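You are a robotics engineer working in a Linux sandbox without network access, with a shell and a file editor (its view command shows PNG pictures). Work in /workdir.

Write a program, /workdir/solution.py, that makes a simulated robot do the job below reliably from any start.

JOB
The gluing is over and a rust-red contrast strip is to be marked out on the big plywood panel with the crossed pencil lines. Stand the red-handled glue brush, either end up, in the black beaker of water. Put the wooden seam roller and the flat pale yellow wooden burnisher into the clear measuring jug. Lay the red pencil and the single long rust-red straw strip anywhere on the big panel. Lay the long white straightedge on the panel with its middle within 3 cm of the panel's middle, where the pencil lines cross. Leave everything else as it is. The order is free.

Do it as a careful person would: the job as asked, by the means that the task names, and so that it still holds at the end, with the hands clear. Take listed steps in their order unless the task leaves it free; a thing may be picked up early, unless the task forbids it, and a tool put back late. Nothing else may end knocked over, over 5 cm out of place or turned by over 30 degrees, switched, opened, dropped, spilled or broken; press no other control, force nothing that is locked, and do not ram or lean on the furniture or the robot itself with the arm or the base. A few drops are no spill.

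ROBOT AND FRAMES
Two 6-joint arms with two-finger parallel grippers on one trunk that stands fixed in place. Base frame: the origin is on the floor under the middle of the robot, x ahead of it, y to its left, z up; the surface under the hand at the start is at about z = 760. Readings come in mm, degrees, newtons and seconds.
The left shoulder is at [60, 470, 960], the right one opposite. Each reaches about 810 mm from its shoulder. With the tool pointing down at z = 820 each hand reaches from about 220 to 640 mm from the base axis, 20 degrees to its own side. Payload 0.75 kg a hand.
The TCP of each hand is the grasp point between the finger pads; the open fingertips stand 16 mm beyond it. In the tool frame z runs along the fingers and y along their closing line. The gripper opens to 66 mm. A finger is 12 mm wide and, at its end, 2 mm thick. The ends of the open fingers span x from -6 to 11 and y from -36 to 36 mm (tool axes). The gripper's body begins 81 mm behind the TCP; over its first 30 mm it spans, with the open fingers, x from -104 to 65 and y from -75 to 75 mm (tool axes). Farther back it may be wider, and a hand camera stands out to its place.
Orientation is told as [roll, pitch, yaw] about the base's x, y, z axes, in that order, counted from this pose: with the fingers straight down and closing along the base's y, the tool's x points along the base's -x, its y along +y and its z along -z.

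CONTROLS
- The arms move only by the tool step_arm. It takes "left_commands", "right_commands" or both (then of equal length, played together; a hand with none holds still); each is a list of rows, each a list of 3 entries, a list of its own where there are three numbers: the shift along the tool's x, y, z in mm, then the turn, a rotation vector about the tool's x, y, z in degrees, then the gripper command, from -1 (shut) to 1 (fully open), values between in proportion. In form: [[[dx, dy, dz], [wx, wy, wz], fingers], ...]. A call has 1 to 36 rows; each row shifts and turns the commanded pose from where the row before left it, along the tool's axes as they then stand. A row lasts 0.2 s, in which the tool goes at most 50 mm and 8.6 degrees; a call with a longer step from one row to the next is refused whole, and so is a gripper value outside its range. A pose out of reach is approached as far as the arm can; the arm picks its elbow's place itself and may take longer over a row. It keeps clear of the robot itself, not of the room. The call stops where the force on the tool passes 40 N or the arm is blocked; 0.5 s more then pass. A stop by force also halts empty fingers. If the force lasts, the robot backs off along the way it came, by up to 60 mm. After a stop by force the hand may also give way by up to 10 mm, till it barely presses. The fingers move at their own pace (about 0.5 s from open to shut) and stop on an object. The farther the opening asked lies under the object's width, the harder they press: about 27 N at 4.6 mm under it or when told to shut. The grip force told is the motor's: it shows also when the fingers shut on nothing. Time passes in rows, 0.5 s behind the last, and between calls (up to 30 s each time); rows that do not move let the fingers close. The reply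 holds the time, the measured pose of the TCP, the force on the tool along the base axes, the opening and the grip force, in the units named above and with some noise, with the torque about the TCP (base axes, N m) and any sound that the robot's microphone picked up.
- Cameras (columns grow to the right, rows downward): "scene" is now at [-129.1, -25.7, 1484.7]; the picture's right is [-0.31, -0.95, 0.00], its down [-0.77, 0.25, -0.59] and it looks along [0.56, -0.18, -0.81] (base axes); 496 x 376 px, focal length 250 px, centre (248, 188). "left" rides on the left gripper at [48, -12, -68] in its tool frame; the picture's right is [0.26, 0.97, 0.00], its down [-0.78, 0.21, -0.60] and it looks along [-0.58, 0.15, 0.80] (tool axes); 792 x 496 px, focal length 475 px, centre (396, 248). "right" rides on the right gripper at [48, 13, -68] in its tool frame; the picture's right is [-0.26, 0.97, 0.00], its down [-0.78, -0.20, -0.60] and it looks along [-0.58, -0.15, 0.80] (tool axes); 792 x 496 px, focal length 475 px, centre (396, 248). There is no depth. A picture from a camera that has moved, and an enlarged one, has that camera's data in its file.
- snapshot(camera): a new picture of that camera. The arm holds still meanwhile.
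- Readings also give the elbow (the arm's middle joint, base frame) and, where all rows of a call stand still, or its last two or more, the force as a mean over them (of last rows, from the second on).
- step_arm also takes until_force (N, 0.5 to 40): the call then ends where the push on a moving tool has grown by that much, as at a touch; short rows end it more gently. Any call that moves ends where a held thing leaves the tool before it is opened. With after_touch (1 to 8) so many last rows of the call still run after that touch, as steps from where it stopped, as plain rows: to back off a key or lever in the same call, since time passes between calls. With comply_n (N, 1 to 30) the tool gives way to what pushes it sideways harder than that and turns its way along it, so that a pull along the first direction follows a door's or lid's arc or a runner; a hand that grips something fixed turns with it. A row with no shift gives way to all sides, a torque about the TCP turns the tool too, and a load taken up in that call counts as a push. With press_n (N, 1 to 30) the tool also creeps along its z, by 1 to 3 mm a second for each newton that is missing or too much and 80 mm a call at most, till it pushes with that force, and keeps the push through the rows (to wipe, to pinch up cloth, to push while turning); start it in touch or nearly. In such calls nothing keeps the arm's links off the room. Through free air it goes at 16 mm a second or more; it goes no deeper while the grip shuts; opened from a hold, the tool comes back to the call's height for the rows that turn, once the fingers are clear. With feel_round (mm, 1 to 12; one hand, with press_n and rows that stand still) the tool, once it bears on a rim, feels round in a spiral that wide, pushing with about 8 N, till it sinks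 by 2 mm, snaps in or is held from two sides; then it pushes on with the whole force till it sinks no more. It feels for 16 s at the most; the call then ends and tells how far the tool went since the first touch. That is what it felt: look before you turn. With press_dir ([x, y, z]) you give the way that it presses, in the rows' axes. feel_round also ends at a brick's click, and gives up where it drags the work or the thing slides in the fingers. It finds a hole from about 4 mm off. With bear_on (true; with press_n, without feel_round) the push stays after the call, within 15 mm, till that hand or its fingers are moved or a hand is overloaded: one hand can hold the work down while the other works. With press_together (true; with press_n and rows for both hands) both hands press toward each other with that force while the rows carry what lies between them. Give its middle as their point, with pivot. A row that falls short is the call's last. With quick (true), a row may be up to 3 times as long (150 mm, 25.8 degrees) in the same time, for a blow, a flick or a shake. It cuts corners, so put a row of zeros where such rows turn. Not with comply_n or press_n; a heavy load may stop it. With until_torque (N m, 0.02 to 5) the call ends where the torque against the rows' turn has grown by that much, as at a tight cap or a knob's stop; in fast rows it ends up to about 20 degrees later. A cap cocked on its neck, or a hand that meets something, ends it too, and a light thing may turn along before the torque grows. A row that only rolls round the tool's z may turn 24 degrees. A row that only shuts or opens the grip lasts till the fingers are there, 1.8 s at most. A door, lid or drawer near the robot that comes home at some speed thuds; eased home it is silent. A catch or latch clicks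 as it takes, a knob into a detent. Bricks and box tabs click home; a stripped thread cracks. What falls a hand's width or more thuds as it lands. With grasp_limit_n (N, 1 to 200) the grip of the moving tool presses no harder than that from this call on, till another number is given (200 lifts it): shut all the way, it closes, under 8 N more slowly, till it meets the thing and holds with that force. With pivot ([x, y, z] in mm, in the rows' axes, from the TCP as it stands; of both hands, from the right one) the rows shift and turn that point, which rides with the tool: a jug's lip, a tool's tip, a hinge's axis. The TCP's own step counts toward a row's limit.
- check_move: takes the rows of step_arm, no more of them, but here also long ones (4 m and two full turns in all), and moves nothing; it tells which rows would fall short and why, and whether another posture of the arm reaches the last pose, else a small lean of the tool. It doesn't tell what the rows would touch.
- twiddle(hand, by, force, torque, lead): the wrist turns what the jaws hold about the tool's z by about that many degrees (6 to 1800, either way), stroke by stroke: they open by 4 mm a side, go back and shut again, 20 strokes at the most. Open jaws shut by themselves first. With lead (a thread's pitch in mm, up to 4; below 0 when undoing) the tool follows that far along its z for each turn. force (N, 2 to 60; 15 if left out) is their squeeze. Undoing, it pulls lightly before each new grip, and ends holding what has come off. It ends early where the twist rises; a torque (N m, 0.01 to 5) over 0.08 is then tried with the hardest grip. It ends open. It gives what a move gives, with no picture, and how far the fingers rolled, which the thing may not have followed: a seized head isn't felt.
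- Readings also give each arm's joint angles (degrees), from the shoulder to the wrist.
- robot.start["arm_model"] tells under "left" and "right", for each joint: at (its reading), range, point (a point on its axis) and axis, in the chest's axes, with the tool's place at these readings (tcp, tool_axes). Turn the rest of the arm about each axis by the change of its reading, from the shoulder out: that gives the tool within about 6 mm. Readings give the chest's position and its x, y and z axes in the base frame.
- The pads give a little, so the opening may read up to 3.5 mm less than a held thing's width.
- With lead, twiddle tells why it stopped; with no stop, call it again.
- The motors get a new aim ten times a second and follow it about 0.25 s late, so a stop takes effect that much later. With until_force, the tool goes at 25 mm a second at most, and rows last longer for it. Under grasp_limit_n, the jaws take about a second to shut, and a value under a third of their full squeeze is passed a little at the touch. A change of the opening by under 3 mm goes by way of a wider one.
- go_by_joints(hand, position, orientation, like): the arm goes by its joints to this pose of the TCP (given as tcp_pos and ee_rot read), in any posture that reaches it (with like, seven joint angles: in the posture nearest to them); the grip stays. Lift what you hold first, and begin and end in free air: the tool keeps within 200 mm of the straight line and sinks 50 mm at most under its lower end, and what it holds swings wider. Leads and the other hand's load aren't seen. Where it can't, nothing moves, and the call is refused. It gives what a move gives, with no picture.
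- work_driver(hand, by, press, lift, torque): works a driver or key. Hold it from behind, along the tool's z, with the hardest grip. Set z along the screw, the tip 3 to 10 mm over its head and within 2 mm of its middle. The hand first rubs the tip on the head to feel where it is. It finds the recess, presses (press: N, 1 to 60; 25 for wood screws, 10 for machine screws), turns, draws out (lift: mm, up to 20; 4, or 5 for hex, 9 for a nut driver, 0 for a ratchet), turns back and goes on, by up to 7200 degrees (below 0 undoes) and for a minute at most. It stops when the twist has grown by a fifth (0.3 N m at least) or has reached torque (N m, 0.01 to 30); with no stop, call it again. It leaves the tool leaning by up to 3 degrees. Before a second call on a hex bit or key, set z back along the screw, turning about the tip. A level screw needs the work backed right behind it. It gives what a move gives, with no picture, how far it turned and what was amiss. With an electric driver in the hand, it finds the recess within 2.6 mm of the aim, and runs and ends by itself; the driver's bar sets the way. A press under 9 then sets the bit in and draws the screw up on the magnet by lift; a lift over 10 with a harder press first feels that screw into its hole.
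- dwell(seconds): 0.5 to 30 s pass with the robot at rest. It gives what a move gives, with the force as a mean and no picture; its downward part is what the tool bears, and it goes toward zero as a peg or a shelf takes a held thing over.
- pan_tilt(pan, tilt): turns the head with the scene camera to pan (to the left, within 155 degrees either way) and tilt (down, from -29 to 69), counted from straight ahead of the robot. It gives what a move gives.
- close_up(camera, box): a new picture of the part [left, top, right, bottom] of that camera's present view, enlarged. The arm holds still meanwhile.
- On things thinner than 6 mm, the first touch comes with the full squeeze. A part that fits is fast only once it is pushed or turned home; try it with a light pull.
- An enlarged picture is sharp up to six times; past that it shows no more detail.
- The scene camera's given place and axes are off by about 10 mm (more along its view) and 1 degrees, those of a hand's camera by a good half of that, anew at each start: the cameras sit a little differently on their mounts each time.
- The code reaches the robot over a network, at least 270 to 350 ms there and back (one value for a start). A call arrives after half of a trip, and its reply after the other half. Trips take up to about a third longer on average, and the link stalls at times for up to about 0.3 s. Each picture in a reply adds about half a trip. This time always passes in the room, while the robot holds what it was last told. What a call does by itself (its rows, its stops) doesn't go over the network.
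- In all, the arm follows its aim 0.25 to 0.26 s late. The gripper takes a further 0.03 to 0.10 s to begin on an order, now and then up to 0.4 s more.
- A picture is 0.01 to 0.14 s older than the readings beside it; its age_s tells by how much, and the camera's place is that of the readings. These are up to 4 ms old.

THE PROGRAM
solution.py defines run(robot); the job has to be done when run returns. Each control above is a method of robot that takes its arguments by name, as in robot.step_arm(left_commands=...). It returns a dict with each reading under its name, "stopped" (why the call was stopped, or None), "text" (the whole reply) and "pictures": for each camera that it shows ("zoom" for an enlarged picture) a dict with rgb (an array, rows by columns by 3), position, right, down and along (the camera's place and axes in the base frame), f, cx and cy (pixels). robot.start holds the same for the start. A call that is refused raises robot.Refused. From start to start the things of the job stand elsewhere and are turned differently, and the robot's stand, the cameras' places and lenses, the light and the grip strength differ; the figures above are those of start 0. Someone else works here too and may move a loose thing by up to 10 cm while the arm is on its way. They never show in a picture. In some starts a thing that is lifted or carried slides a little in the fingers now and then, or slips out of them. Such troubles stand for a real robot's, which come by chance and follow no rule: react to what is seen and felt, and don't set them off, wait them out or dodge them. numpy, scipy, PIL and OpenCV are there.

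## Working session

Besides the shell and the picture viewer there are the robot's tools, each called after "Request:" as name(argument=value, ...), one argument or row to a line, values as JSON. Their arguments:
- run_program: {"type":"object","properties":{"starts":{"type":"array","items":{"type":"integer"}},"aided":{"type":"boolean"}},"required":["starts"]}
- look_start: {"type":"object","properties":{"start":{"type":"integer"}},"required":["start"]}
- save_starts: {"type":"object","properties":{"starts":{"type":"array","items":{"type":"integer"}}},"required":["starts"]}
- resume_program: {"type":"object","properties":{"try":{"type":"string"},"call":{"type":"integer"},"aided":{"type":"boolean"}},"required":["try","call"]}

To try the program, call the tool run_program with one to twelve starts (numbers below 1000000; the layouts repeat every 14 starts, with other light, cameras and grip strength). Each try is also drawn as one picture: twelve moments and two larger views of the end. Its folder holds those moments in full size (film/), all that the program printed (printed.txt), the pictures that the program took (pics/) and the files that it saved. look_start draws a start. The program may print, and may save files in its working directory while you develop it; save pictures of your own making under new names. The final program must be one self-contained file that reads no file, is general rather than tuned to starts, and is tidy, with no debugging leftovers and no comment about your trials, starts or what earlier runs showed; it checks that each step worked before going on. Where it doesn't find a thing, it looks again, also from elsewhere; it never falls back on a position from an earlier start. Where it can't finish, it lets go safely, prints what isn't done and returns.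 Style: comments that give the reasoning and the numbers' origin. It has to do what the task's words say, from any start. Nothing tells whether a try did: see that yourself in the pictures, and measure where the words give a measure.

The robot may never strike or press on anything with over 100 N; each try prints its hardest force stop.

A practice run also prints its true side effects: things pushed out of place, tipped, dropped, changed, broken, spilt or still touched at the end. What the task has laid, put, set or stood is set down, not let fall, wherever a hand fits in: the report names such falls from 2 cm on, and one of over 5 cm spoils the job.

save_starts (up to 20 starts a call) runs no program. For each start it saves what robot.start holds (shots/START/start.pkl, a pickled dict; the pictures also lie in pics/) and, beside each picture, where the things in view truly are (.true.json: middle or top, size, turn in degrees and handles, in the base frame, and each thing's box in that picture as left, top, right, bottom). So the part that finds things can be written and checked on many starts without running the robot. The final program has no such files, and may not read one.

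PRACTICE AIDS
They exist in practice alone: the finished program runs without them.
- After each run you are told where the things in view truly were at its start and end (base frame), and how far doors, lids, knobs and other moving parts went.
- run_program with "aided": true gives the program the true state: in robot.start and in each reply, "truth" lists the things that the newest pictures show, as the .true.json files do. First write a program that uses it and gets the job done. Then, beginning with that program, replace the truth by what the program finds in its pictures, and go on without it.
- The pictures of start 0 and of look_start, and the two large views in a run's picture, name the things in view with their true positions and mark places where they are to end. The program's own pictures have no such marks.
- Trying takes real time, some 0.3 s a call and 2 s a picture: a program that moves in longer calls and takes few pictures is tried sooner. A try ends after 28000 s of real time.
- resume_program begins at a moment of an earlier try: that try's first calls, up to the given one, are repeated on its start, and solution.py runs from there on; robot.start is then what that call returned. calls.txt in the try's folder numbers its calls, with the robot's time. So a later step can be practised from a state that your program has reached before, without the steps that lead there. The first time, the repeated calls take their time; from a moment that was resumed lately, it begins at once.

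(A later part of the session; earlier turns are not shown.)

View /workdir/view/a.png

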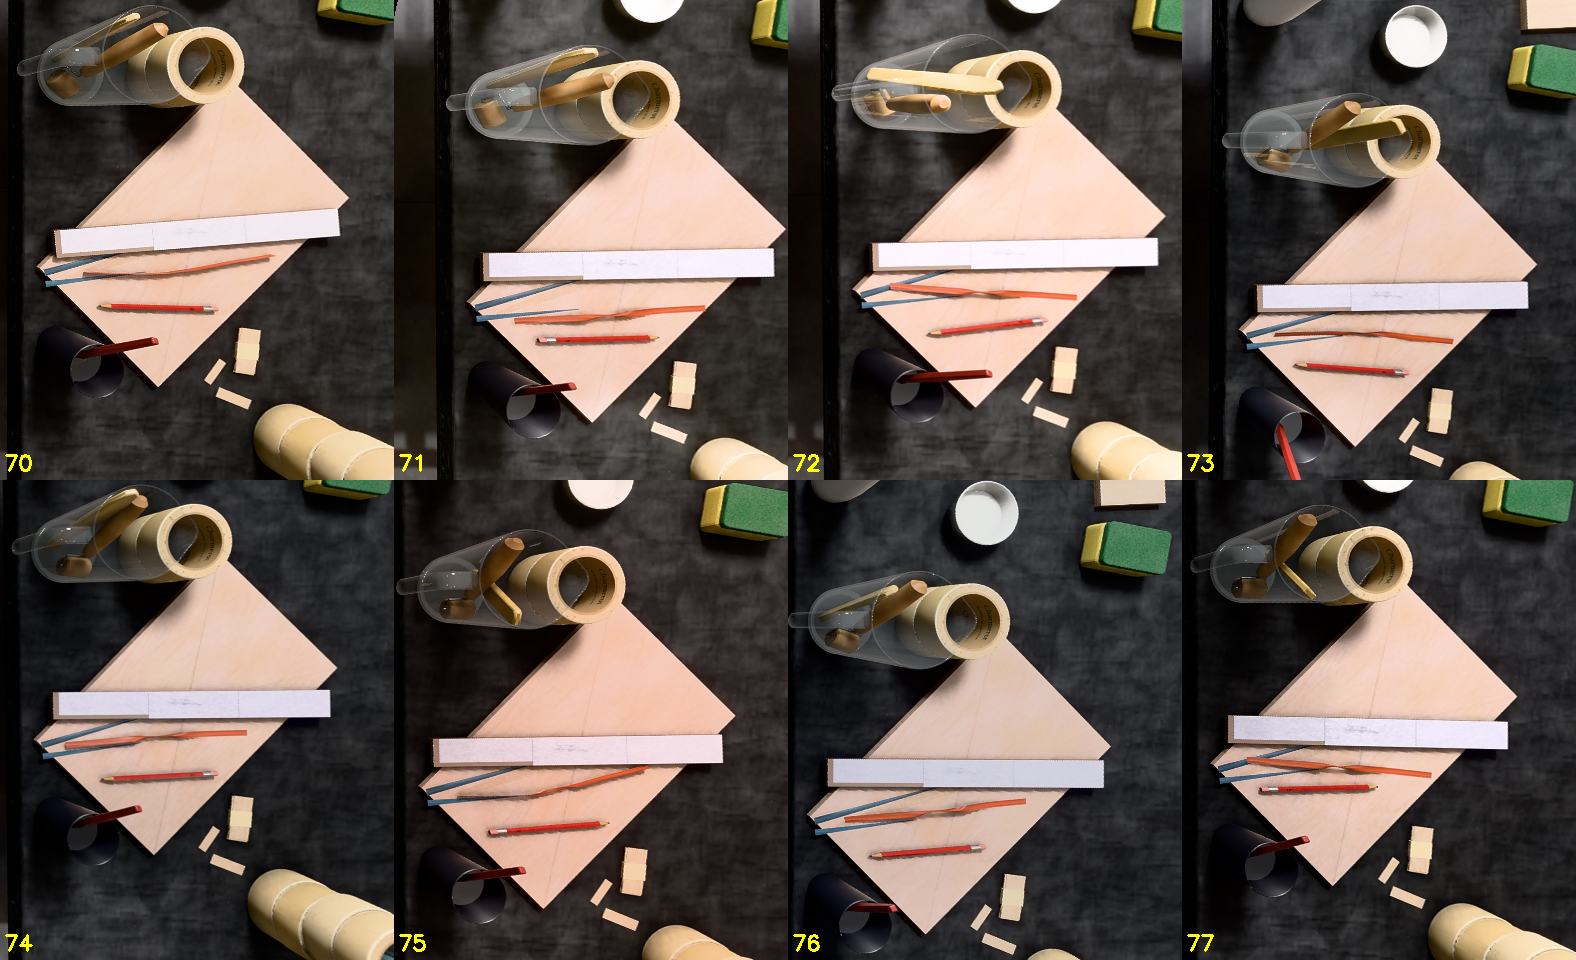

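```bash
cd /workdir; cat solution.py; ls dev src; wc -l src/*.py
```

```text
import sys; sys.path.insert(0,'/workdir/dev')
import rec
def run(robot): rec.devrun(robot)
dev:
__pycache__
build.py
c14.pkl
c16.pkl
c17.pkl
c18.pkl
c20.pkl
c22.pkl
c23.pkl
c25.pkl
c27.pkl
c29.pkl
c33.pkl
c35.pkl
c38.pkl
c40.pkl
cache.py
calls.py
cases.py
e1.py
e2.py
e3.py
e4.py
e5.py
e6.py
ed.py
ends.py
f1.py
f2.py
frompics.py
g1.py
kin.py
m1.py
m10.py
m11.py
m2.py
m3.py
m4.py
m5.py
m6.py
m7.py
m8.py
m9.py
mont.py
mount.py
p1.py
p2.py
p3.py
p4.py
pics.py
q1.py
q10.py
q11.py
q12.py
q13.py
q14.py
q2.py
q3.py
q4.py
q5.py
q6.py
q7.py
q8.py
q9.py
rec.py
redo.py
reg0.pkl
reg1.pkl
reg12.pkl
reg3.pkl
rp.py
s1.py
stub.py
summ.py
t0.py
t1.py
t2.py
t3.py
t4.py
t5.py
t6.py
t7.py
tr.py
vis.py
x1.py

src:
a_base.py
b_arm.py
c_map.py
d_things.py
e_space.py
f_plan.py
g_job.py
  232 src/a_base.py
  250 src/b_arm.py
  198 src/c_map.py
  352 src/d_things.py
  176 src/e_space.py
  186 src/f_plan.py
  441 src/g_job.py
 1835 total
```

```bash
cd /workdir; cat src/g_job.py
```

```text
# ---------------------------------------------------------------- the job

VESSEL_FOR = {ROLLER: JUG, BURNISHER: JUG, BRUSH: BEAKER}
# The tools are cleared off first. Of the things to be laid, the longer need the more room.
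ORDER = [ROLLER, BURNISHER, BRUSH, STRAIGHTEDGE, STRAW, PENCIL]
GOOD = 6.0                     # a plan with this much room is taken without weighing the others
MOST_TRIES = 9                 # for each thing
VESSEL_SEEN = 0.22             # a vessel's circles score 0.3 to 0.5, chance likenesses under 0.15


class Job:
    def __init__(self, robot):
        self.arm = arm = Arm(robot)
        withdraw_left_hand(robot)
        arm.swing(arm.joints(*PARKED))
        for pan, tilt in ((-12, 48), (-20, 52), (-4, 44)):     # the first centres the right arm's reach
            self.scene = Scene(robot, pan, tilt)
            views = self.scene.survey()
            self.panel = self.scene.find_panel(views, levelling=True)
            if self.panel:
                break
        else:
            raise Setback('the panel is not to be seen')
        calibration = Calibration(arm, [self.scene.view(view.picture) for view in views])
        calibration.run()
        arm.swing(arm.joints(*PARKED))
        self.hand_views = [arm.view(shot) for shot in calibration.shots]
        self.things, self.clutter = {}, np.zeros((0, 3))       # what lies on the bench, as last seen
        self.held = None           # the grasp on what is in the hand
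        self.above = None          # the free pose from which the hand has gone down among things
        self.tries = dict.fromkeys(KINDS, 0)
        self.doubted = None        # the last thing that the hand camera did not see where the head had
        self.fallen = set()        # what has slipped out is set down anew, wherever it has landed

    # ------------------------------------------------------------ looking

    def space(self, without=None):
        # The straw is too flat to be in the fingers' way.
        points = [thin_out(thing.hull(), 5) for kind, thing in self.things.items() if kind not in (without, STRAW)]
        points += [part for vessel in (JUG, BEAKER) if vessel.xy is not None
                   for part in (vessel.points(), vessel.content_points())]
        return Space(self.arm, self.panel, np.concatenate(points + [self.clutter]))

    def look(self):
        """Finds everything afresh; for what the head camera misses, the hand goes looking."""
        if length(self.arm.pose[0] - PARKED[0]) > 30:
            self.travel(*PARKED)
        views = self.scene.survey()
        self.panel = self.scene.find_panel(views) or self.panel
        loose = [kind for kind in ORDER if kind not in JUG.contents and kind not in BEAKER.contents]
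        last, self.things = self.things, find_things(views, self.panel, loose)
        note('things', [[k, t.score] for k, t in self.things.items()])
        for vessel in (JUG, BEAKER):
            self.locate(vessel, views)
        self.clutter = find_clutter(views, self.hand_views, self.panel, self.things.values(), (JUG, BEAKER))
        for kind in loose:
            if self.tries[kind] >= MOST_TRIES:
                continue
            if kind is STRAW:
                found = self.look_for_straw(views, last.get(STRAW))
            else:
                found = (kind in self.things or self.look_for(kind)
                         or kind in VESSEL_FOR and self.look_into(VESSEL_FOR[kind], kind))
            if not found:
                self.tries[kind] += MOST_TRIES / 2     # so that the search is not made for ever
        self.clutter = find_clutter(views, self.hand_views, self.panel, self.things.values(), (JUG, BEAKER))

    def locate(self, vessel, views):
        xy, score = vessel.find([views])
        if score < VESSEL_SEEN:
            self.hand_views = list(self.look_round())
            xy, score = max((vessel.find([[view]]) for view in self.hand_views), key=lambda found: found[1])
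        note('vessel', vessel, xy, score)
        if score < VESSEL_SEEN:
            raise Setback('the %s is not to be seen' % vessel.name)
        before, vessel.xy = vessel.xy, xy
        for thing in vessel.contents.values():
            thing.middle[:2] += xy - before
        if vessel is JUG and (before is None or length(xy - before) > 10):
            vessel.spout = vessel.find_spout(views + self.hand_views)

    def look_from(self, p, R):
        self.travel(p, R)
        self.arm.grip(FULL_OPENING)
        return self.arm.view(self.arm.shoot())

    def look_round(self):
        for p, *orientation in Calibration.POSES:
            yield self.look_from(np.array(p, float), pointing(*orientation))

    def look_for(self, kind):
        """Whether the hand camera finds the thing on the bench, and again from straight above."""
        kinds = {kind}.union(*(pair for pair in LOOK_ALIKES if kind in pair))
        for view in self.look_round():
            thing = find_things([view], self.panel, kinds).get(kind)
            note('look for', kind, thing and thing.score)
            if thing:
                # What stands in a vessel seems to lie somewhere else in each view.
                thing = refine(thing, [self.look_from(*plan_view(self.space(), thing.middle))], self.panel)
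                note('again', thing.score)
                if thing.score > FOUND:
                    self.things[kind] = thing
                    return True
        return False

    def look_for_straw(self, views, last):
        """Whether it is found from end to end, if need be with the hand camera's help."""
        straw = trace_straw([views], self.panel)
        if straw is None and any(self.on_straw(kind) for kind in self.things):
            return True            # its outline will do till it is uncovered
        guess = self.things.pop(STRAW, last)
        halves = guess.at(np.array([-70, 70])) if guess else []
        more = chain((self.look_from(*plan_view(self.space(), half)) for half in halves), self.look_round())
        viewpoints = [views]
        while straw is None and (view := next(more, None)):
            viewpoints.append([view])
            straw = trace_straw(viewpoints, self.panel)
        note('straw', len(viewpoints), straw and [straw.middle, straw.yaw, self.panel.inset(straw.hull()).min()])
        if straw:
            self.things[STRAW] = straw
        return straw is not None

    def look_into(self, vessel, kind):
        """Whether the thing stands in the vessel, as seen from above and from the head."""
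        middle = at_height(vessel.xy, vessel.rim - 20)
        views = [self.look_from(*plan_view(self.space(), middle))]
        self.travel(*PARKED)
        views.append(self.scene.look(middle, 170))
        for view in views:
            for piece in (piece for other in vessel.contents.values() for piece in other.pieces()):
                view.hide(piece)
        thing = find_standing(kind, vessel, views)
        note('standing', kind, thing.score, thing.middle - at_height(vessel.xy, 0))
        if thing.score > 0.1:
            vessel.contents[kind] = thing
        return kind in vessel.contents

    def has_stayed(self, vessel):
        """Whether the head still sees the vessel where it was; if the hand hides it, the hand steps aside."""
        for aside in (False, True):
            if aside:
                self.travel(*PARKED)
            view = self.arm.hide_from(self.scene.look(at_height(vessel.xy, TABLE + 40), 220))
            xy, score = vessel.find([[view]], vessel.xy - 60, vessel.xy + 60)
            note('vessel', vessel, xy - vessel.xy, score)
            if score > VESSEL_SEEN:
                if length(xy - vessel.xy) < 3:
                    return True
                self.locate(vessel, [view])
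                return False
        self.locate(vessel, self.scene.survey())
        return False

    def is_done(self, kind):
        if kind in VESSEL_FOR:
            return kind in VESSEL_FOR[kind].contents
        thing = self.things.get(kind)
        if thing is None or kind in self.fallen:
            return False
        if kind is STRAIGHTEDGE:       # 30 mm are allowed, and its middle is known to about 5
            return length(thing.middle[:2] - self.panel.middle) < 20
        return self.panel.inset(thing.hull()).min() > -3

    def on_straw(self, kind):
        """Whether the thing lies on a straw that has yet to be moved."""
        if kind is STRAW or not {kind, STRAW} <= set(self.things) or self.is_done(STRAW):
            return False
        return Space(self.arm, self.panel, self.things[STRAW].hull()).thing_room(self.things[kind], flat=True) < 1

    # ------------------------------------------------------------ choosing

    def plan_laying(self, thing, **grasps):
        """Clear of the other things, and of the places that longer ones will need."""
        space = self.space(thing.kind)
        taken = [np.zeros((0, 3))] + [other.hull() for kind, other in self.things.items() if kind is not thing.kind]
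        if thing.kind in (PENCIL, STRAW):
            for kind in ORDER[ORDER.index(STRAIGHTEDGE):ORDER.index(thing.kind)]:
                if kind in self.things and not self.is_done(kind):
                    later = plan_laying(self.space(kind), self.things[kind], np.concatenate(taken), anywhere=True)
                    taken.append(later.goal.hull())
        return plan_laying(space, thing, np.concatenate(taken), **grasps)

    def plan(self, thing):
        vessel = VESSEL_FOR.get(thing.kind)
        if vessel is None:
            return self.plan_laying(thing)
        space = self.space(thing.kind)
        direct = plan_standing(space, thing, vessel)
        note('direct', thing.kind, direct.room, direct.x)
        if direct.room >= GOOD or self.tries[thing.kind] > MOST_TRIES - 2:
            return direct
        # It may lie badly for the grasp that would suit the vessel; then it is first laid down anew.
        best = plan_standing(space, thing, vessel, anywhere=True)
        turning = self.plan_laying(thing, then=best.grasp)
        note('ideal', best.room, best.x, 'turning', turning.room)
        turning.room = min(turning.room, best.room - 1)
        return turning if turning.room > direct.room else direct

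    def choose(self):
        """The next thing to do, or None."""
        plans = []
        covering = [kind for kind in ORDER if self.on_straw(kind) and self.tries[kind] < MOST_TRIES]
        for kind in ORDER:
            thing = self.things.get(kind)
            if thing and (kind in covering or not self.is_done(kind)) and self.tries[kind] < MOST_TRIES:
                if kind is STRAW and covering:
                    continue
                plans.append(self.plan(thing))
                note('plan', kind, plans[-1].room, plans[-1].x)
                if plans[-1].room >= GOOD:
                    break
        return max((plan for plan in plans if plan.room >= LEAST), key=lambda plan: plan.room, default=None)

    # ------------------------------------------------------------ moving things

    def travel(self, p, R):
        self.rise()
        space = self.space(self.held and self.held.kind)
        self.arm.swing(*space.route(self.arm.joints(p, R), self.held))

    def hover(self, p, R, height):
        """To that height above a pose. The last of the way is downward, which takes up the joints' play."""
        self.travel(p + (height + 12) * UP, R)
        self.above = (p + (height + 6) * UP, R)
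        self.arm.slide(p + height * UP, R)
        note('hover', self.arm.pose[0] - p - height * UP)

    def descend(self, p, R, *heights):
        for height in heights:
            miss = self.arm.slide(p + height * UP, R)
            note('miss', height, miss)
            if miss[2] > 9:        # more than friction explains
                raise Setback('something is in the way')

    def rise(self):
        """Back up from among the things, the way the hand came."""
        above, self.above = self.above, None
        if above:
            self.arm.slide(*above, free=False)

    def pinch(self, p, R):
        """Takes up the straw: the tips touch the bench lightly, and fold it into a ridge between them."""
        arm = self.arm
        before, z = arm.push, arm.pose[0][2]
        for step in range(1, 10):      # 1.5 mm more press the tips on by about 3.5 N
            arm.follow([arm.joints(at_height(p[:2], z - 1.5 * step), R)])
            note('touch', arm.pose[0][2] - p[2], arm.push - before)
            if arm.push > before + 3 and arm.pose[0][2] < p[2] + 4:
                break
        # A hard pinch would kink it, so the force is only raised while the tips stick on the bench.
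        for force in (5, 9, 15, 25):
            arm.grip(0, grasp_limit_n=force)
            note('pinch', force, arm.opening)
            if arm.opening < 4:
                break

    def correction(self, thing, grasp):
        """From just above, the hand sees more exactly where the thing is, and if it has been moved."""
        # The straw is not searched along its length, as a twist in it looks like an end.
        seen = refine(thing, [self.arm.view(self.arm.shoot())], self.panel, share=0.1, slide=thing.kind is not STRAW)
        along, across, _ = (grasp.tool(seen)[0] - grasp.tool(thing)[0]) @ thing.axes
        note('seen', thing.kind, seen.score, along, across, wrap(seen.yaw - thing.yaw))
        in_line = seen.score > 0.25 and abs(across) < 7 and abs(wrap(seen.yaw - thing.yaw)) < 8
        if not (in_line and abs(along) < 12):
            # Glare can mislead this camera; the head is believed if it finds the same place again.
            doubted, self.doubted = self.doubted, thing
            if not (doubted and doubted.kind is thing.kind and length(doubted.middle - thing.middle) < 3):
                raise Setback('the %s is not where it was seen' % thing.kind.name)
            along, across = 0, across * in_line
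        self.doubted = None
        # The hand sees one end at most, so it has little say along the thing.
        return at_height(thing.axes[:2, :2] @ [np.clip(along, -3, 3), across], 0)

    def pick(self, plan):
        arm, grasp, thing, kind = self.arm, plan.grasp, plan.thing, plan.thing.kind
        self.tries[kind] += 1
        p, R = grasp.tool(thing)
        arm.grip(grasp.opening)
        self.hover(p, R, HOVER - 10)
        p = p + self.correction(thing, grasp)
        if kind is PENCIL and self.on_straw(kind):
            # The tips meet the bench about 1.5 mm sooner than reckoned, and would take the straw too.
            p = p + 1.5 * UP
        self.descend(p, R, 14, 6)
        if kind is STRAW:
            self.pinch(p, R)
        else:
            arm.slide(p, R, free=False)
            note('miss', 0, arm.pose[0] - p)
            arm.grip(0, grasp_limit_n=200)
        note('grip', arm.opening, grasp.width)
        # Folded, the straw is about 1.5 thick. The pads give by up to 3.5 mm, and the other things taper.
        least, most = (0.6, 6) if kind is STRAW else (0.5 * grasp.width - 1, grasp.width + 5)
        if not least < arm.opening < most:
            arm.grip(grasp.opening, grasp_limit_n=200)
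            raise Setback('the fingers did not close on the %s' % kind.name)
        self.held = grasp
        self.above = (p + (HOVER + kind.droop) * UP, R)
        self.rise()
        self.check_grip()

    def check_grip(self):
        """Raises if the thing is gone. Else notes how it is held now, and tells if that has changed."""
        arm, before = self.arm, self.held
        if arm.opening < 0.6:
            self.held = None
            self.fallen.add(before.kind)
            raise Setback('the %s slipped out' % before.kind.name)
        if before.kind not in VESSEL_FOR:
            return False
        p, R = arm.pose
        views = [arm.view(arm.shoot(), masked=False), arm.hide_from(self.scene.look(before.load(p, R).middle, 130))]
        now = find_grasp(before, p, R, views)
        slid = length(now.load(p, R).hull() - before.load(p, R).hull()).max()
        note('slid', slid, arm.opening)
        if slid > 6:
            self.held = now
        return slid > 6

    def let_go(self):
        self.arm.grip(self.held.width + 2 * LET_GO, grasp_limit_n=200)
        self.held = None

    def lay(self, plan):
        arm, kind = self.arm, plan.thing.kind
        p, R = plan.grasp.tool(plan.goal)
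        self.hover(p, R, HOVER + kind.droop - 10)
        self.check_grip()
        self.descend(p, R, 20, 8)
        arm.slide(p - UP, R, free=False)
        note('miss', 0, arm.pose[0] - p)
        if arm.opening < 0.6:
            self.check_grip()
        self.let_go()
        self.fallen.discard(kind)
        self.things[kind] = plan.goal
        self.rise()

    def stand(self, plan):
        arm, kind, vessel = self.arm, plan.thing.kind, plan.vessel
        p, R = plan.grasp.tool(plan.goal)
        top = vessel.content_points()[:, 2].max(initial=vessel.rim)
        rise = top + 15 - plan.goal.hull()[:, 2].min()
        self.hover(p, R, rise)
        if not self.has_stayed(vessel):
            raise Setback('the %s is no longer where it was' % vessel.name)
        if not self.above:
            self.hover(p, R, rise)
        if self.check_grip():
            raise Setback('the %s slid in the fingers' % kind.name)
        self.descend(p, R, rise - 40, 0.4 * rise, 12)
        arm.slide(p, R, free=False)
        note('miss', 0, arm.pose[0] - p)
        self.let_go()
        del self.things[kind]
        # First back along the fingers, so that they do not lift it again.
        self.above = (p - 35 * R[:, 2] + 60 * UP, R)
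        arm.slide(p - 35 * R[:, 2], R, mm=8, free=False)
        if not self.look_into(vessel, kind):
            raise Setback('the %s is not to be seen in the %s' % (kind.name, vessel.name))

    def put(self, plan):
        """Takes the thing in the hand to its goal; after a slide or a setback by a new plan."""
        thing, vessel = plan.thing, plan.vessel
        for attempt in range(6):
            try:
                if attempt == 5:       # back where it came from
                    plan = Plan(thing, self.held, thing, [LEAST])
                elif attempt or self.held is not plan.grasp:
                    if vessel and attempt < 3:
                        plan = plan_standing(self.space(thing.kind), thing, vessel, self.held)
                    if not vessel or attempt >= 3 or plan.room < LEAST:
                        plan = self.plan_laying(thing, held=self.held)
                    note('replan', plan.room, plan.x)
                if plan.room >= LEAST:
                    return self.stand(plan) if plan.vessel else self.lay(plan)
            except Setback as setback:
                if not self.held:
                    raise
                note('SETBACK', setback)
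                self.arm.dwell()
                self.check_grip()
        raise Setback('there is nowhere to put the %s' % thing.kind.name)

    def set_down(self):
        """The last resort: lowers what is held as far as there is room under it, and lets go."""
        p, R = self.arm.pose
        space = self.space(self.held.kind)
        places = p - np.arange(0, 500, 2)[:, None] * UP
        load = self.held.load(places, R)
        hull = load.hull()
        room = np.minimum.reduce([space.hand_room(places, R, 0, self.arm.opening), space.thing_room(load),
                                  (hull[..., 2] - self.panel.floor(hull)).min(-1)])
        self.above = self.above or (p, R)
        try:
            self.arm.slide(places[np.argmax(room < 1)], R, free=False)
        finally:
            self.let_go()

    def step(self):
        """Looks, and moves one thing. Tells whether there was one to move."""
        if self.held:
            self.set_down()
        self.look()
        plan = self.choose()
        if plan:
            try:
                self.pick(plan)
            except Setback:
                if not self.held:      # once it is in the hand, it has to be put somewhere
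                    raise
            self.put(plan)
        return plan is not None

    def finish(self):
        if self.held:
            self.set_down()
        self.travel(*PARKED)


def note(*a):
    pass


def run(robot):
    job = None
    try:
        job = Job(robot)
        for _ in range(30):            # a job without setbacks takes eight or nine steps
            try:
                if not job.step():
                    break
            except Setback as setback:
                print('Looking again:', setback)
                note('SETBACK', setback)
        job.finish()
    except Setback as setback:
        print('Giving up:', setback)
    left = [kind.name for kind in ORDER if not (job and job.is_done(kind))]
    print('Not done: ' + ', '.join(left) if left else 'All six things are in their places.')
```

Request:
run_program(
  starts=[78,79,80,81,82,83],
)

```text
start 78: the program ran to its end; ended at 579 s after 256 calls; force stops 0; side effects: none; picture: runs/020_start78/film.png
truly, at the start (base frame, mm): red glue brush middle [452.0, -200.0, 773.0], turned -178.0 degrees; black mixing beaker middle [350.0, -320.0, 803.0], turned 90.0 degrees; wooden seam roller middle [541.0, -144.0, 782.0], turned 90.0 degrees; measuring jug middle [355.0, 90.0, 832.0], turned -180.0 degrees; boxwood burnisher middle [470.0, -103.0, 773.0], turned -3.0 degrees; pencil middle [474.0, -428.0, 764.0], turned 20.0 degrees; pencilled plywood panel middle [549.0, -151.0, 765.0], turned 135.0 degrees; rust stock straw middle [450.0, -480.0, 760.0], its own corners [[590.0, -478.0, 760.0], [310.0, -472.0, 760.0], [310.0, -481.0, 760.0], [590.0, -487.0, 760.0]], 100% lying open; white straightedge middle [529.0, -37.0, 773.0], turned 90.0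 degrees; press hand wheel middle [441.0, 585.0, 1016.0], turned to 0.0 degrees (shut 0.0, open 2088.0); mint nozzle cap middle [350.0, 300.0, 919.0], turned 90.0 degrees; press platen middle [435.0, 585.0, 858.0], slid to 0.0 (shut 0.0, open 58.0); white glue bottle middle [350.0, 300.0, 833.0], turned 90.0 degrees; trimmed straw wedge middle [404.0, -217.0, 769.0], its own corners [[478.0, -207.0, 769.0], [329.0, -222.0, 769.0], [330.0, -230.0, 769.0], [478.0, -208.0, 769.0]], 100% lying open; seam roller wheel middle [475.0, -150.0, 784.0], turned to -2.9 degrees (shut 0.0, open 360.0)
truly, at the end (base frame, mm): red glue brush middle [349.0, -295.0, 843.0], turned -86.0 degrees; black mixing beaker middle [350.0, -320.0, 803.0], turned 90.0 degrees; wooden seam roller middle [372.0, 118.0, 843.0], turned -174.0 degrees; measuring jug middle [355.0, 90.0, 832.0], turned -180.0 degrees; boxwood burnisher middle [389.0, 91.0, 830.0], turned -125.0 degrees; pencil middle [515.0, -263.0, 773.0], turned 11.0 degrees; pencilled plywood panel middle [549.0, -150.0, 765.0], turned 135.0 degrees; rust stock straw middle [507.0, -196.0, 772.0], its own corners [[646.0, -183.0, 771.0], [368.0, -200.0, 769.0], [368.0, -209.0, 769.0], [647.0, -192.0, 769.0]], 100% lying open; white straightedge middle [551.0, -149.0, 773.0], turned 90.0 degrees; press hand wheel middle [441.0, 585.0, 1016.0], turned to 0.0 degrees (shut 0.0, open 2088.0); mint nozzle cap middle [350.0, 300.0, 919.0], turned 90.0 degrees; press platen middle [435.0, 585.0, 858.0], slid to 0.0 (shut 0.0, open 58.0); small hammer middle [454.0, -605.0, 771.0], turned 28.0 degrees; white glue bottle middle [350.0, 300.0, 833.0], turned 90.0 degrees
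truly, parts that move: press hand wheel turns from 0 (shut) to 2088 (open) degrees: 0 at the start, 0 to 0 on the way, 0 at the end; press platen slides from 0 (shut) to 58 (open) mm: 0 at the start, 0 to 0 on the way, 0 at the end; seam roller wheel turns from 0 (shut) to 360 (open) degrees: -2.9 at the start, -24.5 to -2.3 on the way, -24.5 at the end
All six things are in their places.

start 79: the program ran to its end; ended at 618 s after 262 calls; force stops 0; side effects: none; picture: runs/020_start79/film.png
truly, at the start (base frame, mm): red glue brush middle [507.0, -243.0, 773.0], turned -3.0 degrees; black mixing beaker middle [350.0, -320.0, 803.0], turned 90.0 degrees; wooden seam roller middle [541.0, -144.0, 782.0], turned 90.0 degrees; measuring jug middle [355.0, 90.0, 832.0], turned 180.0 degrees; boxwood burnisher middle [381.0, -92.0, 769.0], turned -162.0 degrees; pencil middle [451.0, -481.0, 764.0], turned -1.0 degrees; pencilled plywood panel middle [549.0, -151.0, 765.0], turned 135.0 degrees; rust stock straw middle [450.0, -480.0, 760.0], its own corners [[590.0, -479.0, 762.0], [310.0, -472.0, 760.0], [310.0, -481.0, 760.0], [590.0, -488.0, 761.0]], 100% lying open; white straightedge middle [554.0, -12.0, 773.0], turned 90.0 degrees; mint nozzle cap middle [350.0, 300.0, 919.0], turned 90.0 degrees; trimmed straw wedge middle [404.0, -217.0, 769.0], its own corners [[478.0, -207.0, 769.0], [329.0, -222.0, 769.0], [330.0, -231.0, 769.0], [478.0, -208.0, 769.0]], 100% lying open; masking tape roll middle [506.0, 90.0, 814.0], turned -70.0 degrees; seam roller wheel middle [475.0, -150.0, 784.0], turned to -2.9 degrees (shut 0.0, open 360.0); straw sliver middle [504.0, 89.0, 787.0], its own corners [[524.0, 56.0, 760.0], [482.0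, 118.0, 817.0], [485.0, 120.0, 817.0], [527.0, 58.0, 760.0]], 100% lying open; masking tape roll middle [506.0, 89.0, 778.0], turned 160.0 degrees; white glue bottle middle [350.0, 300.0, 833.0], turned 90.0 degrees
truly, at the end (base frame, mm): red glue brush middle [359.0, -297.0, 843.0], turned -111.0 degrees; black mixing beaker middle [350.0, -320.0, 803.0], turned 90.0 degrees; wooden seam roller middle [372.0, 99.0, 834.0], turned 177.0 degrees; measuring jug middle [355.0, 90.0, 832.0], turned 180.0 degrees; boxwood burnisher middle [345.0, 115.0, 838.0], turned 102.0 degrees; pencil middle [504.0, -258.0, 773.0], turned 3.0 degrees; pencilled plywood panel middle [549.0, -151.0, 765.0], turned 135.0 degrees; rust stock straw middle [500.0, -198.0, 775.0], its own corners [[639.0, -199.0, 769.0], [362.0, -187.0, 769.0], [362.0, -196.0, 769.0], [639.0, -208.0, 769.0]], 100% lying open; white straightedge middle [551.0, -149.0, 773.0], turned 90.0 degrees; mint nozzle cap middle [350.0, 300.0, 919.0], turned 90.0 degrees; white glue bottle middle [350.0, 300.0, 833.0], turned 90.0 degrees; small hammer middle [454.0, -605.0, 771.0], turned 28.0 degrees; trimmed straw wedge middle [404.0, -217.0, 769.0], its own corners [[478.0, -207.0, 769.0], [329.0, -222.0, 769.0], [330.0, -231.0, 769.0], [478.0, -208.0, 769.0]], 100% lying open
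truly, parts that move: seam roller wheel turns from 0 (shut) to 360 (open) degrees: -2.9 at the start, -119.7 to -0.7 on the way, -119.7 at the end; press hand wheel turns from 0 (shut) to 2088 (open) degrees: 0 at the start, 0 to 0 on the way, 0 at the end
Looking again: the glue brush slipped out
Looking again: stopped in row 1 (right hand): the held thing left the tool; the commanded pose is now the measured one
All six things are in their places.

start 80: the program ran to its end; ended at 562 s after 244 calls; force stops 0; side effects: none; picture: runs/020_start80/film.png
truly, at the start (base frame, mm): red glue brush middle [558.0, -322.0, 773.0], turned -10.0 degrees; black mixing beaker middle [400.0, -370.0, 803.0], turned 90.0 degrees; wooden seam roller middle [592.0, -193.0, 782.0], turned 90.0 degrees; measuring jug middle [405.0, 40.0, 832.0], turned -180.0 degrees; boxwood burnisher middle [502.0, -169.0, 774.0], turned 90.0 degrees; pencil middle [507.0, -493.0, 764.0], turned 149.0 degrees; pencilled plywood panel middle [599.0, -201.0, 765.0], turned 135.0 degrees; rust stock straw middle [500.0, -530.0, 761.0], its own corners [[640.0, -529.0, 762.0], [360.0, -522.0, 760.0], [360.0, -531.0, 760.0], [640.0, -538.0, 762.0]], 100% lying open; white straightedge middle [572.0, -70.0, 773.0], turned 90.0 degrees; press hand wheel middle [491.0, 535.0, 1016.0], turned to 0.0 degrees (shut 0.0, open 2088.0); press platen middle [485.0, 535.0, 858.0], slid to 0.0 (shut 0.0, open 58.0); mint nozzle cap middle [400.0, 250.0, 919.0], turned 90.0 degrees; trimmed straw wedge middle [454.0, -267.0, 769.0], its own corners [[528.0, -257.0, 769.0], [379.0, -272.0, 769.0], [380.0, -280.0, 769.0], [528.0, -258.0, 769.0]], 100% lying open; white glue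 bottle middle [400.0, 250.0, 833.0], turned 90.0 degrees; seam roller wheel middle [526.0, -199.0, 784.0], turned to -2.4 degrees (shut 0.0, open 360.0); veneer slip middle [640.0, -410.0, 760.0], turned 145.0 degrees
truly, at the end (base frame, mm): red glue brush middle [384.0, -350.0, 842.0], turned -52.0 degrees; black mixing beaker middle [400.0, -370.0, 803.0], turned 90.0 degrees; wooden seam roller middle [418.0, 50.0, 833.0], turned 160.0 degrees; measuring jug middle [405.0, 40.0, 832.0], turned 180.0 degrees; boxwood burnisher middle [406.0, 71.0, 836.0], turned -119.0 degrees; pencil middle [543.0, -310.0, 773.0], turned 176.0 degrees; pencilled plywood panel middle [600.0, -201.0, 765.0], turned 135.0 degrees; rust stock straw middle [549.0, -248.0, 772.0], its own corners [[688.0, -246.0, 769.0], [409.0, -241.0, 769.0], [409.0, -250.0, 771.0], [688.0, -255.0, 769.0]], 100% lying open; white straightedge middle [600.0, -198.0, 773.0], turned 90.0 degrees; press hand wheel middle [491.0, 535.0, 1016.0], turned to 0.0 degrees (shut 0.0, open 2088.0); press platen middle [485.0, 535.0, 858.0], slid to 0.0 (shut 0.0, open 58.0); mint nozzle cap middle [400.0, 250.0, 919.0], turned 90.0 degrees; white glue bottle middle [400.0, 250.0, 833.0], turned 90.0 degrees; small hammer middle [504.0, -655.0, 771.0], turned 28.0 degrees; trimmed straw wedge middle [454.0, -267.0, 769.0], its own corners [[528.0, -257.0, 769.0], [379.0, -272.0, 769.0], [380.0, -281.0, 769.0], [529.0, -258.0, 769.0]], 100% lying open
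truly, parts that move: press hand wheel turns from 0 (shut) to 2088 (open) degrees: 0 at the start, 0 to 0 on the way, 0 at the end; press platen slides from 0 (shut) to 58 (open) mm: 0 at the start, 0 to 0 on the way, 0 at the end; seam roller wheel turns from 0 (shut) to 360 (open) degrees: -2.4 at the start, -189.8 to -1.9 on the way, -189.8 at the end
All six things are in their places.

start 81: the program ran to its end; ended at 750 s after 305 calls; force stops 0; side effects: none; picture: runs/020_start81/film.png
truly, at the start (base frame, mm): red glue brush middle [560.0, -306.0, 773.0], turned -23.0 degrees; black mixing beaker middle [400.0, -370.0, 803.0], turned 90.0 degrees; wooden seam roller middle [592.0, -193.0, 782.0], turned 90.0 degrees; measuring jug middle [413.0, 108.0, 832.0], turned -4.0 degrees; boxwood burnisher middle [502.0, -170.0, 774.0], turned 90.0 degrees; pencil middle [464.0, -495.0, 764.0], turned 177.0 degrees; pencilled plywood panel middle [599.0, -201.0, 765.0], turned 135.0 degrees; rust stock straw middle [500.0, -530.0, 760.0], its own corners [[640.0, -529.0, 760.0], [360.0, -522.0, 760.0], [360.0, -531.0, 760.0], [640.0, -538.0, 760.0]], 100% lying open; white straightedge middle [572.0, -70.0, 773.0], turned 90.0 degrees; mint nozzle cap middle [400.0, 250.0, 919.0], turned 90.0 degrees; trimmed straw wedge middle [454.0, -267.0, 769.0], its own corners [[528.0, -257.0, 769.0], [379.0, -272.0, 769.0], [380.0, -281.0, 769.0], [528.0, -258.0, 769.0]], 100% lying open; white glue bottle middle [400.0, 250.0, 833.0], turned 90.0 degrees; masking tape roll middle [556.0, 40.0, 814.0], turned -70.0 degrees; seam roller wheel middle [526.0, -199.0, 784.0], turned to -2.4 degrees (shut 0.0, open 360.0); masking tape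 roll middle [556.0, 39.0, 778.0], turned 160.0 degrees; straw sliver middle [575.0, 46.0, 761.0], its own corners [[587.0, 24.0, 760.0], [569.0, 70.0, 760.0], [564.0, 68.0, 760.0], [581.0, 22.0, 760.0]], 100% lying open
truly, at the end (base frame, mm): red glue brush middle [395.0, -345.0, 842.0], turned -78.0 degrees; black mixing beaker middle [400.0, -370.0, 803.0], turned 90.0 degrees; wooden seam roller middle [437.0, 119.0, 845.0], turned 103.0 degrees; measuring jug middle [416.0, 100.0, 832.0], turned -10.0 degrees; boxwood burnisher middle [398.0, 100.0, 824.0], turned 85.0 degrees; pencil middle [605.0, -333.0, 773.0], turned -135.0 degrees; pencilled plywood panel middle [599.0, -201.0, 765.0], turned 135.0 degrees; rust stock straw middle [556.0, -242.0, 773.0], its own corners [[695.0, -229.0, 769.0], [417.0, -248.0, 769.0], [417.0, -257.0, 772.0], [695.0, -238.0, 769.0]], 100% lying open; white straightedge middle [593.0, -199.0, 773.0], turned 90.0 degrees; mint nozzle cap middle [400.0, 250.0, 919.0], turned 90.0 degrees; white glue bottle middle [400.0, 250.0, 833.0], turned 90.0 degrees; small hammer middle [504.0, -655.0, 771.0], turned 28.0 degrees; press hand wheel middle [491.0, 535.0, 1016.0], turned to 0.0 degrees (shut 0.0, open 2088.0); trimmed straw wedge middle [453.0, -268.0, 769.0], its own corners [[528.0, -258.0, 769.0], [379.0, -272.0, 769.0], [380.0, -281.0, 769.0], [528.0, -259.0, 769.0]], 100% lying open
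truly, parts that move: seam roller wheel turns from 0 (shut) to 360 (open) degrees: -2.4 at the start, -324.5 to -2.4 on the way, -323.8 at the end; press hand wheel turns from 0 (shut) to 2088 (open) degrees: 0 at the start, 0 to 0 on the way, 0 at the end
Looking again: the burnisher is not where it was seen
All six things are in their places.

start 82: the program ran to its end; ended at 632 s after 276 calls; force stops 0; side effects: none; picture: runs/020_start82/film.png
truly, at the start (base frame, mm): red glue brush middle [540.0, -229.0, 773.0], turned -23.0 degrees; black mixing beaker middle [350.0, -320.0, 803.0], turned 90.0 degrees; wooden seam roller middle [541.0, -144.0, 782.0], turned 90.0 degrees; measuring jug middle [355.0, 90.0, 832.0], turned 180.0 degrees; boxwood burnisher middle [360.0, -148.0, 772.0], turned 141.0 degrees; pencil middle [365.0, -469.0, 764.0], turned 5.0 degrees; pencilled plywood panel middle [549.0, -151.0, 765.0], turned 135.0 degrees; rust stock straw middle [450.0, -480.0, 761.0], its own corners [[590.0, -479.0, 760.0], [310.0, -472.0, 760.0], [310.0, -481.0, 760.0], [590.0, -488.0, 760.0]], 100% lying open; white straightedge middle [611.0, -67.0, 773.0], turned 90.0 degrees; press hand wheel middle [441.0, 585.0, 1016.0], turned to 0.0 degrees (shut 0.0, open 2088.0); mint nozzle cap middle [350.0, 300.0, 919.0], turned 90.0 degrees; press platen middle [435.0, 585.0, 858.0], slid to 0.0 (shut 0.0, open 58.0); white glue bottle middle [350.0, 300.0, 833.0], turned 90.0 degrees; trimmed straw wedge middle [404.0, -217.0, 769.0], its own corners [[478.0, -207.0, 769.0], [329.0, -222.0, 769.0], [330.0, -231.0, 769.0], [478.0, -208.0, 769.0]], 100% lying open; masking tape roll middle [700.0, -460.0, 886.0], turned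 70.0 degrees; seam roller wheel middle [475.0, -150.0, 784.0], turned to -2.9 degrees (shut 0.0, open 360.0)
truly, at the end (base frame, mm): red glue brush middle [350.0, -295.0, 843.0], turned -91.0 degrees; black mixing beaker middle [350.0, -320.0, 803.0], turned 90.0 degrees; wooden seam roller middle [377.0, 100.0, 832.0], turned 108.0 degrees; measuring jug middle [355.0, 90.0, 832.0], turned -180.0 degrees; boxwood burnisher middle [359.0, 70.0, 828.0], turned -15.0 degrees; pencil middle [501.0, -259.0, 773.0], turned 1.0 degrees; pencilled plywood panel middle [549.0, -150.0, 765.0], turned 135.0 degrees; rust stock straw middle [491.0, -193.0, 774.0], its own corners [[356.0, -201.0, 772.0], [624.0, -168.0, 782.0], [621.0, -159.0, 780.0], [356.0, -192.0, 769.0]], 100% lying open; white straightedge middle [543.0, -150.0, 773.0], turned 90.0 degrees; press hand wheel middle [441.0, 585.0, 1016.0], turned to 0.0 degrees (shut 0.0, open 2088.0); mint nozzle cap middle [350.0, 300.0, 919.0], turned 90.0 degrees; press platen middle [435.0, 585.0, 858.0], slid to 0.0 (shut 0.0, open 58.0); white glue bottle middle [350.0, 300.0, 833.0], turned 90.0 degrees; small hammer middle [454.0, -605.0, 771.0], turned 28.0 degrees; white glue dish middle [570.0, 250.0, 774.0], turned 90.0 degrees; golden straw coaster middle [675.0, 530.0, 765.0], turned 92.0 degrees
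truly, parts that move: press hand wheel turns from 0 (shut) to 2088 (open) degrees: 0 at the start, 0 to 0 on the way, 0 at the end; press platen slides from 0 (shut) to 58 (open) mm: 0 at the start, 0 to 0 on the way, 0 at the end; seam roller wheel turns from 0 (shut) to 360 (open) degrees: -2.9 at the start, -173.3 to -2.2 on the way, -172.4 at the end
Looking again: the glue brush slipped out
All six things are in their places.

start 83: the program ran to its end; ended at 592 s after 253 calls; force stops 0; side effects: none; picture: runs/020_start83/film.png
truly, at the start (base frame, mm): red glue brush middle [500.0, -395.0, 764.0], turned -11.0 degrees; black mixing beaker middle [350.0, -320.0, 803.0], turned 90.0 degrees; wooden seam roller middle [541.0, -144.0, 782.0], turned 90.0 degrees; measuring jug middle [355.0, 90.0, 832.0], turned 180.0 degrees; boxwood burnisher middle [344.0, -144.0, 771.0], turned 153.0 degrees; pencil middle [376.0, -504.0, 764.0], turned 0.0 degrees; pencilled plywood panel middle [549.0, -151.0, 765.0], turned 135.0 degrees; rust stock straw middle [450.0, -480.0, 760.0], its own corners [[590.0, -479.0, 760.0], [310.0, -472.0, 760.0], [310.0, -481.0, 760.0], [590.0, -488.0, 760.0]], 100% lying open; white straightedge middle [522.0, -20.0, 773.0], turned 90.0 degrees; press hand wheel middle [441.0, 585.0, 1016.0], turned to 0.0 degrees (shut 0.0, open 2088.0); mint nozzle cap middle [350.0, 300.0, 919.0], turned 90.0 degrees; press platen middle [435.0, 585.0, 858.0], slid to 0.0 (shut 0.0, open 58.0); white glue bottle middle [350.0, 300.0, 833.0], turned 90.0 degrees; trimmed straw wedge middle [404.0, -217.0, 769.0], its own corners [[478.0, -207.0, 769.0], [329.0, -222.0, 769.0], [330.0, -231.0, 769.0], [478.0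, -208.0, 769.0]], 100% lying open; seam roller wheel middle [475.0, -150.0, 784.0], turned to -2.9 degrees (shut 0.0, open 360.0); veneer slip middle [590.0, -360.0, 760.0], turned 145.0 degrees
truly, at the end (base frame, mm): red glue brush middle [362.0, -298.0, 843.0], turned -117.0 degrees; black mixing beaker middle [350.0, -320.0, 803.0], turned 90.0 degrees; wooden seam roller middle [372.0, 100.0, 833.0], turned 129.0 degrees; measuring jug middle [355.0, 90.0, 832.0], turned 180.0 degrees; boxwood burnisher middle [353.0, 126.0, 839.0], turned 71.0 degrees; pencil middle [499.0, -254.0, 773.0], turned 1.0 degrees; pencilled plywood panel middle [549.0, -151.0, 765.0], turned 135.0 degrees; rust stock straw middle [498.0, -205.0, 773.0], its own corners [[637.0, -217.0, 770.0], [359.0, -210.0, 769.0], [359.0, -210.0, 778.0], [636.0, -221.0, 777.0]], 100% lying open; white straightedge middle [550.0, -150.0, 773.0], turned 90.0 degrees; press hand wheel middle [441.0, 585.0, 1016.0], turned to 0.0 degrees (shut 0.0, open 2088.0); mint nozzle cap middle [350.0, 300.0, 919.0], turned 90.0 degrees; press platen middle [435.0, 585.0, 858.0], slid to 0.0 (shut 0.0, open 58.0); white glue bottle middle [350.0, 300.0, 833.0], turned 90.0 degrees; small hammer middle [454.0, -605.0, 771.0], turned 28.0 degrees; white glue dish middle [570.0, 250.0, 774.0], turned 90.0 degrees; golden straw coaster middle [675.0, 530.0, 765.0], turned 92.0 degrees
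truly, parts that move: press hand wheel turns from 0 (shut) to 2088 (open) degrees: 0 at the start, 0 to 0 on the way, 0 at the end; press platen slides from 0 (shut) to 58 (open) mm: 0 at the start, 0 to 0 on the way, 0 at the end; seam roller wheel turns from 0 (shut) to 360 (open) degrees: -2.9 at the start, -190 to -2.9 on the way, -189.9 at the end
All six things are in their places.
```

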